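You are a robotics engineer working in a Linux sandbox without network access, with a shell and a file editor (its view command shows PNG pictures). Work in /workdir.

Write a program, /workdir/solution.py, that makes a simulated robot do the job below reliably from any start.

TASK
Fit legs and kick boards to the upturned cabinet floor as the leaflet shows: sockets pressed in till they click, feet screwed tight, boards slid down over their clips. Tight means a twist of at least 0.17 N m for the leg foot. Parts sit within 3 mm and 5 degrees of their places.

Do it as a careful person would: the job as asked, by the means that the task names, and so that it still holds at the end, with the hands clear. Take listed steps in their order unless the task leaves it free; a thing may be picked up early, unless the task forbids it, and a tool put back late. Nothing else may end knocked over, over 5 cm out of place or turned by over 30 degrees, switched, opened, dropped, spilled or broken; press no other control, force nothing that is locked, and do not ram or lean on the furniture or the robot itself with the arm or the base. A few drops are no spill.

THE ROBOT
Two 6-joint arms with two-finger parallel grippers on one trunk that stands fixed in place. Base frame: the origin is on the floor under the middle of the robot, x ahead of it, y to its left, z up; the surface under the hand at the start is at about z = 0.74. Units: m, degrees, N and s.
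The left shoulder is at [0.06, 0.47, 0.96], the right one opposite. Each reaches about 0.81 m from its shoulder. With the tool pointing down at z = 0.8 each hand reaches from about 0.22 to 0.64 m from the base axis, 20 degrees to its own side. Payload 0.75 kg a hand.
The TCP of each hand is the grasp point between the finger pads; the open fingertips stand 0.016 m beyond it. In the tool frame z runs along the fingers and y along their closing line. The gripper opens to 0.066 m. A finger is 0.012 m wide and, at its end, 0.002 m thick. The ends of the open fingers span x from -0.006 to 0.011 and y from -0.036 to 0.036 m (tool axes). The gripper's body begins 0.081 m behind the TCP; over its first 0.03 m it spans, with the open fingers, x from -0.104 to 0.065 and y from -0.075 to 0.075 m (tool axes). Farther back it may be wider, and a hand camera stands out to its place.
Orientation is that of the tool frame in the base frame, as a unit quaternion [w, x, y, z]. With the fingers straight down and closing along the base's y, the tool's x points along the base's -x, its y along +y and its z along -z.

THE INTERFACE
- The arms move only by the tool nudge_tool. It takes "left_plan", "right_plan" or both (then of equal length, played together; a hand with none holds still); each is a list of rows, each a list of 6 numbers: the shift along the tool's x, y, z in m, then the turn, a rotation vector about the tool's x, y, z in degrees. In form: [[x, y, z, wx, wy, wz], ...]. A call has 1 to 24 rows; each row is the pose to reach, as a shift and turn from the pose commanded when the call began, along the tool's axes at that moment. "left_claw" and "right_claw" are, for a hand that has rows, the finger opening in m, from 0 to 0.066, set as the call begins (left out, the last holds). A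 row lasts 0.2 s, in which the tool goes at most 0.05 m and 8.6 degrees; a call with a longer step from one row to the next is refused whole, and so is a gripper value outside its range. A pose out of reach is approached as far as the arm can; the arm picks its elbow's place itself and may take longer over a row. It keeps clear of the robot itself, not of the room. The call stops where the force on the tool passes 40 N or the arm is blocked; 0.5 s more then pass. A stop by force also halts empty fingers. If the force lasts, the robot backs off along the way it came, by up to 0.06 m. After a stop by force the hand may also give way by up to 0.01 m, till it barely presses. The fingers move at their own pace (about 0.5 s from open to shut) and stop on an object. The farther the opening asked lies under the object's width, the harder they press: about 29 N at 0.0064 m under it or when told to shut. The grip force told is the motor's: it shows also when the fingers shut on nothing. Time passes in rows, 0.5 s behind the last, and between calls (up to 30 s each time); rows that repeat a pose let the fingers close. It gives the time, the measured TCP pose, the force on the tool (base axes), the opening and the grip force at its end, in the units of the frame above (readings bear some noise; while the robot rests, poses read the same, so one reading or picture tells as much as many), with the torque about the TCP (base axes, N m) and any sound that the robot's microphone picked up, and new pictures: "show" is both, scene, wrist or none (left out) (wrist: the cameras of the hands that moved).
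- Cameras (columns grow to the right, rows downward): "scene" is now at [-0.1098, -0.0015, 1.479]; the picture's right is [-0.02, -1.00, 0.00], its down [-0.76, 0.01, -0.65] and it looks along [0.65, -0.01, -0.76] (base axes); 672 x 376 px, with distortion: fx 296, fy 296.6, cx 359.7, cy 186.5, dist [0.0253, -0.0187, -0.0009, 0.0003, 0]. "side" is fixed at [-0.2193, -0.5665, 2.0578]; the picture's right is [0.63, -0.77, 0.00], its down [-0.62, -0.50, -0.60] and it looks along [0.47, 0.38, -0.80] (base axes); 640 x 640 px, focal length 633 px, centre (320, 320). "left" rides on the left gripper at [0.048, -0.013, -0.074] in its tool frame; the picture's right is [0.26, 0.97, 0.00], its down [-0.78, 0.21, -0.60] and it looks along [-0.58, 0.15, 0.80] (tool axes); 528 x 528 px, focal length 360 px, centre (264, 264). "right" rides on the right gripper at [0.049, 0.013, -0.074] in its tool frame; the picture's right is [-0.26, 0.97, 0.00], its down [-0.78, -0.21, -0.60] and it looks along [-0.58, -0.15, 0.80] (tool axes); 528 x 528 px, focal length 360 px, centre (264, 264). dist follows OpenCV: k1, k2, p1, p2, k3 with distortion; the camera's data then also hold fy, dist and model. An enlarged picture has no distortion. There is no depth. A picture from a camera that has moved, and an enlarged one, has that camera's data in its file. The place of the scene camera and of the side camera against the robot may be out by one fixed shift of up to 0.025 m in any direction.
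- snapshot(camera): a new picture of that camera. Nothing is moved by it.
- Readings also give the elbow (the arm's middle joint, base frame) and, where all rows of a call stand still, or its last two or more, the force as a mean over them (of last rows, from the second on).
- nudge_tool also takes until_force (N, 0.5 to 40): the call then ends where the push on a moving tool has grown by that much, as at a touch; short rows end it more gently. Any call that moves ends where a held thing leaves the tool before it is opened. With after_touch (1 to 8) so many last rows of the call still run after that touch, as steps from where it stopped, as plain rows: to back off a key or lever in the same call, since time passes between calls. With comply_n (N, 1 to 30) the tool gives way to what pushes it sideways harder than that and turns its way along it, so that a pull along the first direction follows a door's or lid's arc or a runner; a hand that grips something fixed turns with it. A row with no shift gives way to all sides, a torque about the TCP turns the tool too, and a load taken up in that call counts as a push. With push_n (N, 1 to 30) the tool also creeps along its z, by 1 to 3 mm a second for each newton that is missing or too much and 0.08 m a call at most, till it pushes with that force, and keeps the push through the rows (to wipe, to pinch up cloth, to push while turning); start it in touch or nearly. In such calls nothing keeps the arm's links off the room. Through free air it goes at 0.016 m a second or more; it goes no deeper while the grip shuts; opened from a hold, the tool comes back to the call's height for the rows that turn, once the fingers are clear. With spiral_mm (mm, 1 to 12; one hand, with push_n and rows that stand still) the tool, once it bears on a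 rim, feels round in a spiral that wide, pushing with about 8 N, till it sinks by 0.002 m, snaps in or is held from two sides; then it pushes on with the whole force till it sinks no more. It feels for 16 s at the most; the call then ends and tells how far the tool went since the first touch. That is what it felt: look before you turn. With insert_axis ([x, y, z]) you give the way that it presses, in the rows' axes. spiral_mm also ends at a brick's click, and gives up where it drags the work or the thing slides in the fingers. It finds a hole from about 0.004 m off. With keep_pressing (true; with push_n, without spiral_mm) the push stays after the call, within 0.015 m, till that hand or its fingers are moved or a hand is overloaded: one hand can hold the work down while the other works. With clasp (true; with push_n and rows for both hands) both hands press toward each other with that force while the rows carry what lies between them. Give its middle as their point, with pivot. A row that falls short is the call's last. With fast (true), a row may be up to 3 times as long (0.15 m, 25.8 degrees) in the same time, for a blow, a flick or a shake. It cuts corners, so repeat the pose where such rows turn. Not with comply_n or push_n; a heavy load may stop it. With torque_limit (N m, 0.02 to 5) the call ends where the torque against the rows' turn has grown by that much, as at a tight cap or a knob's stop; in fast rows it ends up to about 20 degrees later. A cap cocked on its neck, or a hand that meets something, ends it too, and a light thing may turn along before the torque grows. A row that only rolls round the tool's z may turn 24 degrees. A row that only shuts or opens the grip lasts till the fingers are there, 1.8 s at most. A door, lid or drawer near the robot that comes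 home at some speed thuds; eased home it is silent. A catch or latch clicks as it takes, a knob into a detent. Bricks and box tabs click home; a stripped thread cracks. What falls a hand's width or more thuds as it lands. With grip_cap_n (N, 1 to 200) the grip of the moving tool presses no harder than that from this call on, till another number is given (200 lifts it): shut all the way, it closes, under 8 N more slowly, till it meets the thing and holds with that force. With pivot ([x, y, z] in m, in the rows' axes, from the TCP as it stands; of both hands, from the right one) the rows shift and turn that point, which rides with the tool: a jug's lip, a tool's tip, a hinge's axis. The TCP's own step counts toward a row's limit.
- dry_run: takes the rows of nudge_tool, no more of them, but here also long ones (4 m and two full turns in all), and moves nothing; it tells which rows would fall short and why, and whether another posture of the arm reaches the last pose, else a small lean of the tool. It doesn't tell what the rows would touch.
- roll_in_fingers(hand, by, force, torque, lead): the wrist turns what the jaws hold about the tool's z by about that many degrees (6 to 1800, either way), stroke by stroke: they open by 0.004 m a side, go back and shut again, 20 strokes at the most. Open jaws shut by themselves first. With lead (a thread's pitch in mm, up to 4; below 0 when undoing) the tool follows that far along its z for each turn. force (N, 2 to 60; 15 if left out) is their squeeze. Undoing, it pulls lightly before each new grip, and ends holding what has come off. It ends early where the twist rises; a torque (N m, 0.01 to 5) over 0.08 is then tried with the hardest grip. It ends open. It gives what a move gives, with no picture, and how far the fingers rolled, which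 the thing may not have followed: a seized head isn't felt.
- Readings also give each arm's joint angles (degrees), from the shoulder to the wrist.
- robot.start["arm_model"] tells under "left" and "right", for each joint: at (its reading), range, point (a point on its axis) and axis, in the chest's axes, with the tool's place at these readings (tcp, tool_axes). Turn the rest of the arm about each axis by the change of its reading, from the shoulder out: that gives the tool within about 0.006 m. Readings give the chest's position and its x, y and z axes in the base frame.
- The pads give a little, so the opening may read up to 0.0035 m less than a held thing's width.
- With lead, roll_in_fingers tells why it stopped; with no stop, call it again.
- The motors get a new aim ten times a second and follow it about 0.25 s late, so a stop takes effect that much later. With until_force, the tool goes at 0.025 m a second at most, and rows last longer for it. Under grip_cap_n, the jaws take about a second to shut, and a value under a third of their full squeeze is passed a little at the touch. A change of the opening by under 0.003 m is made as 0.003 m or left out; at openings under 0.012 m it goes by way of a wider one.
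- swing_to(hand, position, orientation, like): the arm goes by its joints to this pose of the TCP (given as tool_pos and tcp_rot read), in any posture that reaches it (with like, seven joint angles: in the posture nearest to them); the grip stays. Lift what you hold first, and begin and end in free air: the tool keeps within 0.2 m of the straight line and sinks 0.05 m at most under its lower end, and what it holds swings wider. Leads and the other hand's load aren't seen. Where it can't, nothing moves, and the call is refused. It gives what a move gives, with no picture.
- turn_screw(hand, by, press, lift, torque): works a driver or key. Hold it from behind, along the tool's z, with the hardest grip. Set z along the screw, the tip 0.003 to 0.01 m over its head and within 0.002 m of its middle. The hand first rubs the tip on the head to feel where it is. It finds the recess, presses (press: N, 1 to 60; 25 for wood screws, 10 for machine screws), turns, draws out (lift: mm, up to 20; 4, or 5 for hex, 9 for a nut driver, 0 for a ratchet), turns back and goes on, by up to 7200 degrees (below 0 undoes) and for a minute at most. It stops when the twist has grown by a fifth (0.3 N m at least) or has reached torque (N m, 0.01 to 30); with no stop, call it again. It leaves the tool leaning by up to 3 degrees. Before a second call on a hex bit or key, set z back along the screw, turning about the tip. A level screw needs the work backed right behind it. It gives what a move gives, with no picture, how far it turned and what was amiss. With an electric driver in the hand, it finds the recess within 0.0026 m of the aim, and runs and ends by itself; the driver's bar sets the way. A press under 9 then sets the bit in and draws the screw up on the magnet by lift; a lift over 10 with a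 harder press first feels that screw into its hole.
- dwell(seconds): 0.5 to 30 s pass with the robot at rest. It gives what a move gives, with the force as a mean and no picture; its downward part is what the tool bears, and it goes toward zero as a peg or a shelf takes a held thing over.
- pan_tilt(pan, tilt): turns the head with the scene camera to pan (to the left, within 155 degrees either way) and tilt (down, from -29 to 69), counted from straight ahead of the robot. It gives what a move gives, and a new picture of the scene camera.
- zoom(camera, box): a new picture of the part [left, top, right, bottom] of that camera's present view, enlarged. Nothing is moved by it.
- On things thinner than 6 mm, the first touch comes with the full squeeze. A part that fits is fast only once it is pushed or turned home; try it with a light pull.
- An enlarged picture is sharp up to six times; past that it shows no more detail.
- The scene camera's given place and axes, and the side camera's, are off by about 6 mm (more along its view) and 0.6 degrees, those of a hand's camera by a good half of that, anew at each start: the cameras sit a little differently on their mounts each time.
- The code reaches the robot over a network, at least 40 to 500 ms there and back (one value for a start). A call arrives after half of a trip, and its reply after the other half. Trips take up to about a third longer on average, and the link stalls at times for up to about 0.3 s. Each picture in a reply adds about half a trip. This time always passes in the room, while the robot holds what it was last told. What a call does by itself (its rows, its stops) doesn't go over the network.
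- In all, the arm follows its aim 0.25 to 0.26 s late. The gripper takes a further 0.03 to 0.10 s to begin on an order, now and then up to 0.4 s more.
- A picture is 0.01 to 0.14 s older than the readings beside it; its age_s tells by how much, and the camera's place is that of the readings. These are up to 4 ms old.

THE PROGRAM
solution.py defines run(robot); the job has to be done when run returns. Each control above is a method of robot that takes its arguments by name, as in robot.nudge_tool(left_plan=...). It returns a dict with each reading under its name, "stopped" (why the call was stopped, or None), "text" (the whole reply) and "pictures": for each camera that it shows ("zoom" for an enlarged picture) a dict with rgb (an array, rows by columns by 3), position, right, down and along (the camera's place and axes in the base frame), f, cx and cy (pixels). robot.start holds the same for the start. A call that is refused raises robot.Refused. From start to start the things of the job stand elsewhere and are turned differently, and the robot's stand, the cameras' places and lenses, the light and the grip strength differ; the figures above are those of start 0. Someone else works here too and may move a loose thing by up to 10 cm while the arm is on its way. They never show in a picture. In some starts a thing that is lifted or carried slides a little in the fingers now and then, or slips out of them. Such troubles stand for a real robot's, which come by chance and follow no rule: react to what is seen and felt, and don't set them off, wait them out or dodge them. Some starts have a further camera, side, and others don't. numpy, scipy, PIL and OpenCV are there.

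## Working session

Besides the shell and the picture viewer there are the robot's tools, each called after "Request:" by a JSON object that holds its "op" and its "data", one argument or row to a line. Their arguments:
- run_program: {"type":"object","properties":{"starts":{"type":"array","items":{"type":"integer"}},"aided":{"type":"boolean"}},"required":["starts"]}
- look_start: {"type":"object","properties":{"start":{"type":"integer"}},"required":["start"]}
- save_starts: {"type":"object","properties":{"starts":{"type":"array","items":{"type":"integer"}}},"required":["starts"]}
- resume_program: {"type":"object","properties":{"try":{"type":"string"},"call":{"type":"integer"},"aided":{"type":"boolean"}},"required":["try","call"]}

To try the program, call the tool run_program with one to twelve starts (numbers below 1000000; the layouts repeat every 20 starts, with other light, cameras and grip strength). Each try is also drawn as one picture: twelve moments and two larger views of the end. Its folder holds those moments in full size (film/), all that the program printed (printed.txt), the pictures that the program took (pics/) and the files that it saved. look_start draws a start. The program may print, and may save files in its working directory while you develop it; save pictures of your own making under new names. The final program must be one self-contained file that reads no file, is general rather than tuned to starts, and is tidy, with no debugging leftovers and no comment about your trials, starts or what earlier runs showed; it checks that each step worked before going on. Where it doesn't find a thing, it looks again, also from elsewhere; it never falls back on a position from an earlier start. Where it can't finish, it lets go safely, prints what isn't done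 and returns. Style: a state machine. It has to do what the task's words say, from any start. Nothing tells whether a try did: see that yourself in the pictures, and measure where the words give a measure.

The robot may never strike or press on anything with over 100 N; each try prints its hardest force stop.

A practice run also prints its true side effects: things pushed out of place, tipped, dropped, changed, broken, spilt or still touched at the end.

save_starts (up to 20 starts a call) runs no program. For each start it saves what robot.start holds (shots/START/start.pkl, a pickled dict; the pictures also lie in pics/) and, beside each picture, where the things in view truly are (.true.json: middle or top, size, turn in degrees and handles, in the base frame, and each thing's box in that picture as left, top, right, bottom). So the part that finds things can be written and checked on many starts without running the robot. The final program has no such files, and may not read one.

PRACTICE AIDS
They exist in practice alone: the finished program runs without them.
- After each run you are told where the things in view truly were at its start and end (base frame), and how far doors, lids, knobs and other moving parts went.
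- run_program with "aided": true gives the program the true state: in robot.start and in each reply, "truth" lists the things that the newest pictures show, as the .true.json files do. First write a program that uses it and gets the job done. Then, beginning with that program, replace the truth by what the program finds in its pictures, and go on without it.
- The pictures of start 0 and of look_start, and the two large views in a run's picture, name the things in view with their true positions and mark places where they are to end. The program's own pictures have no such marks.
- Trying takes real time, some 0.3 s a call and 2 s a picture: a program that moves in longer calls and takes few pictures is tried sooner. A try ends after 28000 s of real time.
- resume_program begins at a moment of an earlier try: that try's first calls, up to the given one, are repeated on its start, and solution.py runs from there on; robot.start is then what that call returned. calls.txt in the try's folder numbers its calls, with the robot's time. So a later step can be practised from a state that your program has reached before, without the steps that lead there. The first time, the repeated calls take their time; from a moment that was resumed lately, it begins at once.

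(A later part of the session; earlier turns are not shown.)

```bash
cd /workdir && ls && wc -l src/* && cat tmp/ed.py
```

```text
bore.py
build.py
cal0.py
cal1.py
cal2.py
cal3.py
cal4.py
cal5.py
carve.py
col.py
det.py
dev_rec.py
dims.py
dv.py
ev.sh
exp1.py
exp10.py
exp11.py
exp12.py
exp13.py
exp14.py
exp15.py
exp16.py
exp17.py
exp2.py
exp3.py
exp4.py
exp5.py
exp6.py
exp7.py
exp8.py
exp9.py
explib.py
fixdims.py
ih.py
ih2.py
lg.py
lib.py
par.sh
pics
plan.py
reach.py
rg.sh
runs
shots
show.py
solution.py
src
srv0.py
srv1.py
srv2.py
start0
stiff.py
t1.py
tmp
tol.py
tools.py
tq.py
xlib.py
zb.py
zd.py
   108 src/p1_base.py
   169 src/p2_shapes.py
   255 src/p3_vision.py
   196 src/p4_arm.py
   126 src/p5_calib.py
   449 src/p6_things.py
   339 src/p7_plan.py
   566 src/p8_skills.py
   223 src/p9_job.py
  2431 total
def sub(path, old, new, count=1):
    s=open(path).read(); assert s.count(old)>=1, (path, old); assert count!=1 or s.count(old)==1,(path,old,s.count(old)); open(path,'w').write(s.replace(old,new))
p1,p2,p3,p4,p5,p6,p7,p8,p9=[f'/workdir/src/{n}.py' for n in ('p1_base','p2_shapes','p3_vision','p4_arm','p5_calib','p6_things','p7_plan','p8_skills','p9_job')]
dev='/workdir/dev_rec.py'
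```

```bash
cd /workdir && cat src/p1_base.py src/p2_shapes.py src/p4_arm.py
```

```text
"""Fit legs, kick boards and corner trim to an upturned cabinet floor.

The floor's hole pattern calibrates the head camera and both arms. Every part is
then found, measured again from the hand, gripped, measured in the fingers, set
in its place and checked. Poses are 4x4 matrices in the base frame; lengths are
in metres and angles in radians unless a name or a helper says otherwise.
"""
import collections
import contextlib
import copy
import functools
import itertools
from dataclasses import dataclass

import cv2
import numpy as np
from scipy.optimize import least_squares
from scipy.spatial import ConvexHull
from scipy.spatial.transform import Rotation

MM = 1e-3
DEG = np.pi / 180
BENCH_Z = 0.74
UP = np.array([0.0, 0.0, 1.0])


# ---------------------------------------------------------------- poses

def pose(position=(0, 0, 0), rotation=None):
    out = np.eye(4)
    out[:3, 3] = position
    if rotation is not None:
        out[:3, :3] = rotation
    return out


def shift(x=0.0, y=0.0, z=0.0):
    return pose((x, y, z))


def axis_turn(axis, angle):
    """Rotation matrices about a coordinate axis, for one angle or an array."""
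    angle = np.asarray(angle, float)
    i, j = (axis + 1) % 3, (axis + 2) % 3
    out = np.zeros(angle.shape + (3, 3))
    out[..., axis, axis] = 1
    out[..., i, i] = out[..., j, j] = np.cos(angle)
    out[..., j, i] = np.sin(angle)
    out[..., i, j] = -out[..., j, i]
    return out


def turn(axis, degrees):
    return pose(rotation=axis_turn("xyz".index(axis), degrees * DEG))


def inverse(frame):
    out = np.zeros_like(frame)
    back = np.swapaxes(frame[..., :3, :3], -1, -2)
    out[..., :3, :3] = back
    out[..., :3, 3] = -(back @ frame[..., :3, 3:])[..., 0]
    out[..., 3, 3] = 1
    return out


def apply(frame, points):
    return points @ np.swapaxes(frame[..., :3, :3], -1, -2) + frame[..., None, :3, 3]


def step_pose(step):
    """The pose for a shift and a rotation vector."""
    return pose(step[:3], cv2.Rodrigues(np.asarray(step[3:], float))[0])


def pose_step(frame):
    """The shift and the rotation vector of a pose."""
    return np.concatenate([frame[..., :3, 3], Rotation.from_matrix(frame[..., :3, :3]).as_rotvec()], -1)


def gap(a, b):
    """Distance and angle between two poses."""
    step = pose_step(inverse(a) @ b)
    return np.linalg.norm(step[:3]), np.linalg.norm(step[3:])


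def raised(frames, height):
    out = np.array(frames)
    out[..., 2, 3] += height
    return out


def heading(frame):
    return np.arctan2(frame[1, 0], frame[0, 0])


def unit(vectors):
    return vectors / np.maximum(np.linalg.norm(vectors, axis=-1, keepdims=True), 1e-12)


def quaternion_pose(position, wxyz):
    return pose(position, Rotation.from_quat(np.roll(wxyz, -1)).as_matrix())


TOOL_DOWN = turn("y", 180)


class Trouble(Exception):
    """A step did not work out."""
# ---------------------------------------------------------------- shapes

class Hulls:
    """Convex solids, each kept as its bounding planes."""

    def __init__(self, clouds):
        self.clouds = [np.asarray(cloud, float) for cloud in clouds]
        planes = [np.unique(ConvexHull(cloud).equations.round(8), axis=0) for cloud in self.clouds]
        self.firsts = np.cumsum([0] + [len(one) for one in planes[:-1]])
        planes = np.concatenate(planes)
        self.normals, self.levels = planes[:, :3].T, planes[:, 3]
        self.corners = np.concatenate(self.clouds)
        self.low, self.high = self.corners.min(0), self.corners.max(0)
        self.middle = (self.low + self.high) / 2
        self.radius = np.linalg.norm(self.corners - self.middle, axis=1).max()

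    def distance(self, points):
        """A lower bound of each point's distance; negative inside."""
        return np.maximum.reduceat(points @ self.normals + self.levels, self.firsts, -1).min(-1)

    def hides(self, points, eye, margin=0.0):
        """Whether a solid, grown by the margin, lies between each point and the eye."""
        heights = points @ self.normals + self.levels - margin
        rates = (eye - points) @ self.normals
        rates[abs(rates) < 1e-12] = 1e-12
        shares = -heights / rates
        enter = np.maximum.reduceat(np.where(rates < 0, shares, 0), self.firsts, -1)
        leave = np.minimum.reduceat(np.where(rates > 0, shares, 1), self.firsts, -1)
        return (np.maximum(enter, 0) < np.minimum(leave, 1)).any(-1)


@dataclass
class Prism:
    """An upright prism over a counter-clockwise outline."""
    outline: np.ndarray
    bottom: float
    top: float
    round: bool = False

    def corners(self):
        return np.array([[x, y, z] for x, y in self.outline for z in (self.bottom, self.top)])

    def edges(self, spacing):
        """Rows of a point on an edge, the two faces' normals, and whether the edge is smooth."""
        following = np.roll(self.outline, -1, 0)
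        normals = unit(np.c_[(following - self.outline)[:, ::-1] * [1, -1], np.zeros(len(following))])
        rows = []
        for k, (one, other) in enumerate(zip(self.outline, following)):
            rows += [np.r_[point, normals[k], sign * UP, 0]
                     for sign, z in ((-1, self.bottom), (1, self.top))
                     for point in along(np.r_[one, z], np.r_[other, z], spacing)]
            rows += [np.r_[point, normals[k - 1], normals[k], self.round]
                     for point in along(np.r_[one, self.bottom], np.r_[one, self.top], spacing)]
        return np.array(rows)


def along(one, other, spacing):
    count = max(1, round(np.linalg.norm(other - one) / spacing))
    return one + (other - one) * (np.arange(count)[:, None] + 0.5) / count


def box(x, y, z):
    """A box from its spans in millimetres; a single number spans both ways."""
    (x0, x1), (y0, y1), (z0, z1) = (np.sort(span if np.ndim(span) else (-span, span)) * MM for span in (x, y, z))
    return Prism(np.array([[x0, y0], [x1, y0], [x1, y1], [x0, y1]]), z0, z1)


def rod(radius, z, x=0.0, y=0.0, sides=16):
    angles = np.arange(sides) * 2 * np.pi / sides
    radius = radius * 2 / (1 + np.cos(np.pi / sides))
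    return Prism((np.c_[np.cos(angles), np.sin(angles)] * radius + [x, y]) * MM, z[0] * MM, z[1] * MM, True)


def tube(inner, outer, z):
    return [box(*spans, z) for sign in (-1, 1)
            for spans in (((sign * inner, sign * outer), outer), (outer, (sign * inner, sign * outer)))]


class Shape(Hulls):
    """A rigid thing made of prisms, with the edges by which it is seen; a ring below its top is a bore's bottom."""

    def __init__(self, prisms, fillet=0.0, rings=(), spacing=2.0):
        super().__init__([prism.corners() for prism in prisms])
        self.spacing = spacing
        rows = np.concatenate([prism.edges(spacing * MM) for prism in prisms])
        point, one, other = rows[:, :3], rows[:, 3:6], rows[:, 6:9]
        beside, across, beyond = (self.distance(point + 0.05 * MM * unit(way)) < 0
                                  for way in (one - other, other - one, one + other))
        smooth = rows[:, 9] > 0
        convex = ~beyond & (smooth | ~beside & ~across)
        concave = beyond & (beside != across) & ~smooth
        rows[concave & beside, 3:6] *= -1
        rows[concave & across, 6:9] *= -1
        rows = np.c_[rows, convex, convex * ~smooth * fillet * MM, np.zeros(len(rows))][convex | concave]
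        for radius, x, y, z in rings:
            angles = np.linspace(0, 2 * np.pi, max(16, round(2 * np.pi * radius / spacing)), endpoint=False)
            spokes = np.c_[np.cos(angles), np.sin(angles), np.zeros(len(angles))]
            rows = np.r_[rows, [np.r_[(radius * spoke + [x, y, z]) * MM, UP, unit(UP + 0.01 * spoke), 0, 0, 0, self.high[2] - z * MM]
                                for spoke in spokes]]
        _, kept = np.unique(rows[:, :3].round(5), axis=0, return_index=True)
        rows = rows[np.sort(kept)]
        self.points, self.faces = rows[:, :3], rows[:, 3:9].reshape(-1, 2, 3)
        self.smooth, self.convex, self.fillets = rows[:, 9] > 0, rows[:, 10] > 0, rows[:, 11:12]
        self.depths = rows[:, 12]
        self.tangents = unit(np.cross(self.faces[:, 0], self.faces[:, 1]))

    def outline(self, eye):
        """The edge points seen from an eye, with their outward directions and how much each counts."""
        sight = unit(eye - self.points)
        facing = (self.faces @ sight[..., None])[..., 0]
        contour = (facing.prod(1) < 0) & self.convex
        outward = self.faces.sum(1)
        sideways = np.cross(self.tangents, sight)
        trust = np.minimum(1.5 * np.linalg.norm(sideways, axis=1), 1) * np.where(contour, 1.0, 0.5)
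        sideways = unit(sideways) * np.sign((sideways * outward).sum(1, keepdims=True))
        seen = contour | ((facing.min(1) > 0.12) & ~self.smooth)
        mouths = self.points + sight * self.depths[:, None] / np.maximum(sight[:, 2:], 1e-3)
        seen &= (self.depths < MM) | ((mouths[:, :2] ** 2).sum(1) < 0.9 * (self.points[:, :2] ** 2).sum(1))
        seen[seen] = ~self.hides(mouths[seen] + 0.1 * MM * outward[seen], eye)
        points = self.points + self.fillets * (np.where(contour[:, None], sideways, unit(outward)) - outward)
        return np.flatnonzero(seen), points[seen], sideways[seen], trust[seen]


def finger(side, opening):
    """The corners of a finger's blade and of its root, in the tool's frame."""
    sections = np.array([[16, 1, 4, 0, 2.5], [-3, -6, 11, 1, 7], [-30, -18, 19, 3, 19], [-54, -27, 27, 5, 26],
                         [-62, -27, 27, 5, 28], [-82, -24, 24, 4, 33]]) * MM
    corners = np.array([[[x, side * (opening / 2 + y), z] for x in spans[:2] for y in spans[2:]]
                        for z, *spans in sections])
    return [corners[:4].reshape(-1, 3), corners[3:].reshape(-1, 3)]


@functools.cache
def fingers(opening):
    return Hulls(finger(1, opening) + finger(-1, opening))


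def hand_body(side):
    return [part.corners() for part in (box(28, 76, (-106, -79)), box((26, 64), (2 * side, -25 * side), (-99, -75)),
                                        box((-118, -40), 27, (-142, -101)), box((-42, 30), 30, (-215, -90)))]


FLOOR_Z = BENCH_Z + 18 * MM
CORNERS = np.array([[-1, 1, 0], [-1, -1, 0], [1, -1, 0], [1, 1, 0]])
LEGS = CORNERS * [65 * MM, 85 * MM, 0]
HOLES = (LEGS[:, None] + CORNERS * 16 * MM).reshape(-1, 3)


def board(length, rails):
    strips = [box((x + side * inner, x + side * 13.4), y, (0, 90))
              for x in rails for side in (-1, 1) for inner, y in ((10.8, (0, 4.2)), (4.9, (4.2, 6.7)))]
    return Shape([box(length / 2, (-16, 0), (0, 90))] + strips, 0.4, spacing=2.5)


SOCKET = Shape([box(26.7, 26.7, (11, 16))] + tube(15.15, 20.3, (16, 39.9))
               + [rod(3.5, (0, 11), 16 * x, 16 * y, 8) for x, y, _ in CORNERS], 0.8)
POST = Shape([box(14.7, 14.7, (0, 79.9))], 0.75, [(11.4, 0, 0, 79.9), (11.4, 0, 0, 50.1)])
CLIP = Shape(tube(15.4, 18.7, (0, 13.9)) + [box((18.7, 32.1), 4, (3, 11)), box((32.1, 34.6), 9.9, (0, 13.9))], 0.7, spacing=1.5)
FOOT = Shape([rod(10, (0, 26)), rod(23.9, (26, 38))], 0.5, [(18.0, 0, 0, 38)])
LONG_BOARD = board(270, (-70, 100))
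SHORT_BOARD = board(215, (-72.5, 57.5))
TRIM = Shape([box((-10.6, 7.2), (-10.6, 7.2), (0, 90))]
             + [box(*spans[::way], (0, 90)) for way in (1, -1)
                for spans in (((-10.6, -8.8), (7.2, 17.2)), ((8.8, 10.6), (7.2, 17.2)))], 0.2)

PANEL = Shape([box((-155, 115), 150, (-18, 0))], 0.5, [(4.1, x / MM, y / MM, 0) for x, y, _ in HOLES], 4.0)
STRIP = Shape([box(150, 26.5, (0, 22))], 0.5, [(11.5, 78 * k, 0, 22) for k in (-1.5, -0.5, 0.5, 1.5)], 4.0)
RACK = Shape([box(40, 65, (0, 8))] + [box(40, y, (8, 35)) for y in ((-65, -46.5), 29.5, (46.5, 65))], 0.5, spacing=4.0)
CARD = Shape([box((0, 2), 210, (0, 290))], spacing=6.0)


# ---------------------------------------------------------------- arms

UPPER_ARM = np.array([0.06, 0.0, 0.30])
FOREARM = 0.30
HAND_LENGTH = 0.1997
FLANGE = axis_turn(1, np.pi / 2)
JOINT_LOW = np.array([-170, -98, 19, -170, 7, -170]) * DEG
JOINT_HIGH = np.array([170, 69.3, 152, 170, 123, 170]) * DEG
SLACK = np.array([2, 2, 6, 2, 2, 2]) * DEG
OPEN = 0.066


def chain(shoulder, joints):
    """Tool poses, and each joint's point and axis, for joint angles (..., 6)."""
    joints = np.asarray(joints, float)
    links = (None, None, UPPER_ARM, np.array([FOREARM, 0, 0]), None, None)
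    point = np.broadcast_to(shoulder, joints.shape[:-1] + (3,))
    frame, points, axes = np.eye(3), [], []
    for k, axis in enumerate((2, 1, 1, 0, 1, 0)):
        if links[k] is not None:
            point = point + frame @ links[k]
        frame = frame @ axis_turn(axis, joints[..., k] - (np.pi / 2 if k == 2 else 0))
        points.append(point)
        axes.append(frame[..., axis])
    tool = np.zeros(joints.shape[:-1] + (4, 4))
    tool[..., :3, :3] = frame @ FLANGE
    tool[..., :3, 3] = point + HAND_LENGTH * frame[..., 0]
    tool[..., 3, 3] = 1
    return tool, np.stack(points, -2), np.stack(axes, -2)


def joints_for(shoulder, tool):
    """Elbow-up joint angles for tool poses (..., 4, 4); NaN where out of reach."""
    wrist = tool[..., :3, 3] - HAND_LENGTH * tool[..., :3, 2] - shoulder
    upper, crank = np.linalg.norm(UPPER_ARM), np.arctan2(UPPER_ARM[0], UPPER_ARM[2])
    cosine = ((wrist ** 2).sum(-1) - upper ** 2 - FOREARM ** 2) / (2 * upper * FOREARM)
    bend = np.arccos(np.where(abs(cosine) < 1, cosine, np.nan))
    waist = np.arctan2(wrist[..., 1], wrist[..., 0])
    lift = (np.arctan2(np.hypot(wrist[..., 0], wrist[..., 1]), wrist[..., 2]) - crank
            - np.arctan2(FOREARM * np.sin(bend), upper + FOREARM * cosine))
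    forearm = axis_turn(2, waist) @ axis_turn(1, lift + bend + crank - np.pi / 2)
    rest = np.swapaxes(forearm, -1, -2) @ tool[..., :3, :3] @ FLANGE.T
    return np.stack([waist, lift, bend + crank,
                     np.arctan2(rest[..., 1, 0], -rest[..., 2, 0]),
                     np.arccos(np.clip(rest[..., 0, 0], -1, 1)),
                     np.arctan2(rest[..., 0, 1], rest[..., 0, 2])], -1)


class Arm:
    """One arm: calibrated kinematics, and control that makes up for sag and friction."""

    STIFFNESS = np.array([200.0, 280.0, 235.0, 47.0, 125.0, 35.0])
    TOLERANCE = np.array([0.025, 0.03, 0.04, 0.07, 0.06, 0.12]) * DEG

    def __init__(self, robot, side):
        self.robot, self.side = robot, side
        self.sign = 1 if side == "left" else -1
        self.mirror = np.array([-self.sign, 1, 1, -self.sign, 1, -self.sign])
        start = robot.start
        self.shoulder = np.array(start["arm_model"][side]["point"][1]) + [0, 0, 0.96]
        self.offsets, self.base, self.heard = np.zeros(6), np.eye(4), ""
        self.read(start)
        self.given_mount = inverse(self.tool) @ camera_pose(start["pictures"][side])
        self.mount = self.given_mount
        self.lens = start["pictures"][side]
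        self.aim = self.wanted = self.joints.copy()
        self.sense = np.zeros(6)
        self.rest = self.solve(shift(0.25, 0.55 * self.sign, 1.05) @ TOOL_DOWN)

    def read_tool(self, reply):
        return quaternion_pose(reply[self.side + "_tool_pos"], reply[self.side + "_tcp_rot"])

    def read(self, reply):
        """Take in a reply, merging its rounded readings into fine joint angles."""
        rough = np.delete(reply[self.side + "_joint angles"], 2) * DEG * self.mirror
        tool, points, axes = chain(self.shoulder, rough)
        told = self.read_tool(reply)
        elbow_rate = np.cross(axes, points[2] - points).T * [1, 1, 0, 0, 0, 0]
        rates = np.r_[np.cross(axes, tool[:3, 3] - points).T, elbow_rate, axes.T, np.eye(6)]
        errors = np.r_[told[:3, 3] - tool[:3, 3], reply[self.side + "_elbow"] - points[2],
                       pose_step(told @ inverse(tool))[3:], np.zeros(6)]
        weights = np.repeat([7.0, 3.5, 1.0, 1.0, 1.0], 3)
        self.joints = rough + np.linalg.lstsq(rates * weights[:, None], errors * weights)[0]
        self.force = np.array(reply[self.side + "_ft_force"])
        self.moment = np.array(reply[self.side + "_moment"])
        self.opening = reply[self.side + "_finger_gap"]
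        self.heard += reply.get("heard", "")

    def tool_at(self, joints):
        return self.base @ chain(self.shoulder, joints + self.offsets)[0]

    @property
    def tool(self):
        return self.tool_at(self.joints)

    def look(self, points=None, margin=10 * MM):
        """A picture from the hand's camera, whole or enlarged about these points."""
        if points is None:
            picture = self.robot.snapshot(camera=self.side)["pictures"][self.side]
        else:
            box = self.view_from(self.tool, self.opening).box(points, margin)
            picture = self.robot.zoom(camera=self.side, box=box)["pictures"]["zoom"]
        joints = joints_for(self.shoulder, camera_pose(picture) @ inverse(self.given_mount))
        if abs(joints - self.joints).max() < 3 * DEG:
            self.joints = joints
        return self.view_from(self.tool, self.opening, picture)

    def view_from(self, tool, opening, picture=None):
        """The camera's view past the fingers; a narrow gap between them is kept open to their very faces."""
        view = View(picture or self.lens, tool @ self.mount)
        view.screens = [(fingers(round(max(opening, 0.02), 3)), tool, 2.5 * MM)]
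        return view

    def solve(self, tool, slack=0.0):
        """Joint readings that put the tool truly at these poses; NaN where none do."""
        joints = joints_for(self.shoulder, inverse(self.base) @ tool) - self.offsets
        within = ((joints > JOINT_LOW - slack) & (joints < JOINT_HIGH + slack)).all(-1, keepdims=True)
        return np.where(within, joints, np.nan)

    def gravity(self, joints):
        tool, points, axes = chain(self.shoulder, joints)
        masses = ((0.8, 0.3 * points[1] + 0.7 * points[2], 2), (0.7, (points[2] + points[3]) / 2, 3),
                  (0.9, points[3] + tool[:3, :3] @ [-0.015, 0, 0.09], 6))
        torque = np.zeros(6)
        for mass, centre, count in masses:
            torque[:count] += (np.cross(centre - points, -9.81 * mass * UP) * axes).sum(1)[:count]
        return torque

    def edges(self, joints):
        """How far the aim must lead each joint to move it backward, and forward."""
        torque = self.gravity(joints)
        sag = -np.array([0, 0.16, 0.14, 0.65, 0.55, 0]) * torque
        friction = np.array([0.24, 0.14, 0.5, 0.18, 0.2, 0.3]) + [0, 0.08, 0, 0, 0, 0] * abs(torque)
        return np.array([sag - friction, sag + friction]) * DEG

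    def lead(self, joints, sense):
        back, forth = self.edges(joints)
        return (back + forth) / 2 + sense * (forth - back) / 2

    def yield_to(self, joints, force, point, moment=(0, 0, 0)):
        """The extra aim that makes the hand exert this force at a point, and this moment."""
        _, points, axes = chain(self.shoulder, joints + self.offsets)
        return (np.cross(axes, point - points) @ force + axes @ moment) / self.STIFFNESS

    def swing(self, joints):
        """Go to these joints by the robot's own planner, which also resets the aim."""
        aim = joints + self.lead(joints, 0)
        tool = chain(self.shoulder, aim)[0]
        reply = self.robot.swing_to(
            hand=self.side, position=tool[:3, 3].tolist(),
            orientation=np.roll(Rotation.from_matrix(tool[:3, :3]).as_quat(), 1).tolist(),
            like=np.insert(aim * self.mirror / DEG, 2, 0).tolist())
        self.aim, self.sense = aim, np.zeros(6)
        self.read(reply)

    def rows_to(self, aims, pace):
        """Split a path of joint aims into steps that a row can take."""
        rows, last = [], self.aim
        for aim in aims:
            for count in itertools.count(1):
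                between = np.linspace(last, aim, count + 1)
                tools = chain(self.shoulder, between)[0]
                steps = pose_step(inverse(tools[:-1]) @ tools[1:])
                if np.linalg.norm(steps.reshape(-1, 2, 3) / [[0.046], [7.4 * DEG]], axis=2).max() < pace:
                    break
            rows += list(between[1:])
            last = aim
        return np.array(rows)

    def send(self, aims, claw=None, **options):
        """Play joint aims as rows of the tool's motion."""
        rows, self.wanted = self.rows_to(aims, 3 if options.get("fast") else 1), aims[-1]
        if claw is not None:
            options[self.side + "_claw"] = float(np.clip(claw, 0, OPEN))
        while len(rows):
            steps = pose_step(inverse(chain(self.shoulder, self.aim)[0]) @ chain(self.shoulder, rows[:24])[0])
            steps[:, 3:] /= DEG
            count = np.argmax(np.r_[np.linalg.norm(steps[:, 3:], axis=1) > 100, True])
            reply = self.robot.nudge_tool(**{self.side + "_plan": steps[:count].tolist()}, **options)
            self.aim, rows = rows[count - 1], rows[count:]
            self.read(reply)
            if reply["stopped"] or "out of reach" in reply["text"] and abs(self.aim - self.joints).max() > 4 * DEG:
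                self.aim = self.joints
                raise Trouble(f"the {self.side} arm was {reply['stopped'] or 'kept from its aim'}")

    def follow(self, path, claw=None, extra=0.0):
        """Run along a path of joint readings, leading each joint the way it moves."""
        aims, last = [], self.joints
        for joints in path:
            moving = abs(joints - last) > self.TOLERANCE
            self.sense = np.where(moving, np.sign(joints - last), self.sense)
            last = np.where(moving, joints, last)
            aims.append(joints + self.lead(joints, self.sense) + extra)
        self.send(aims, claw)
```

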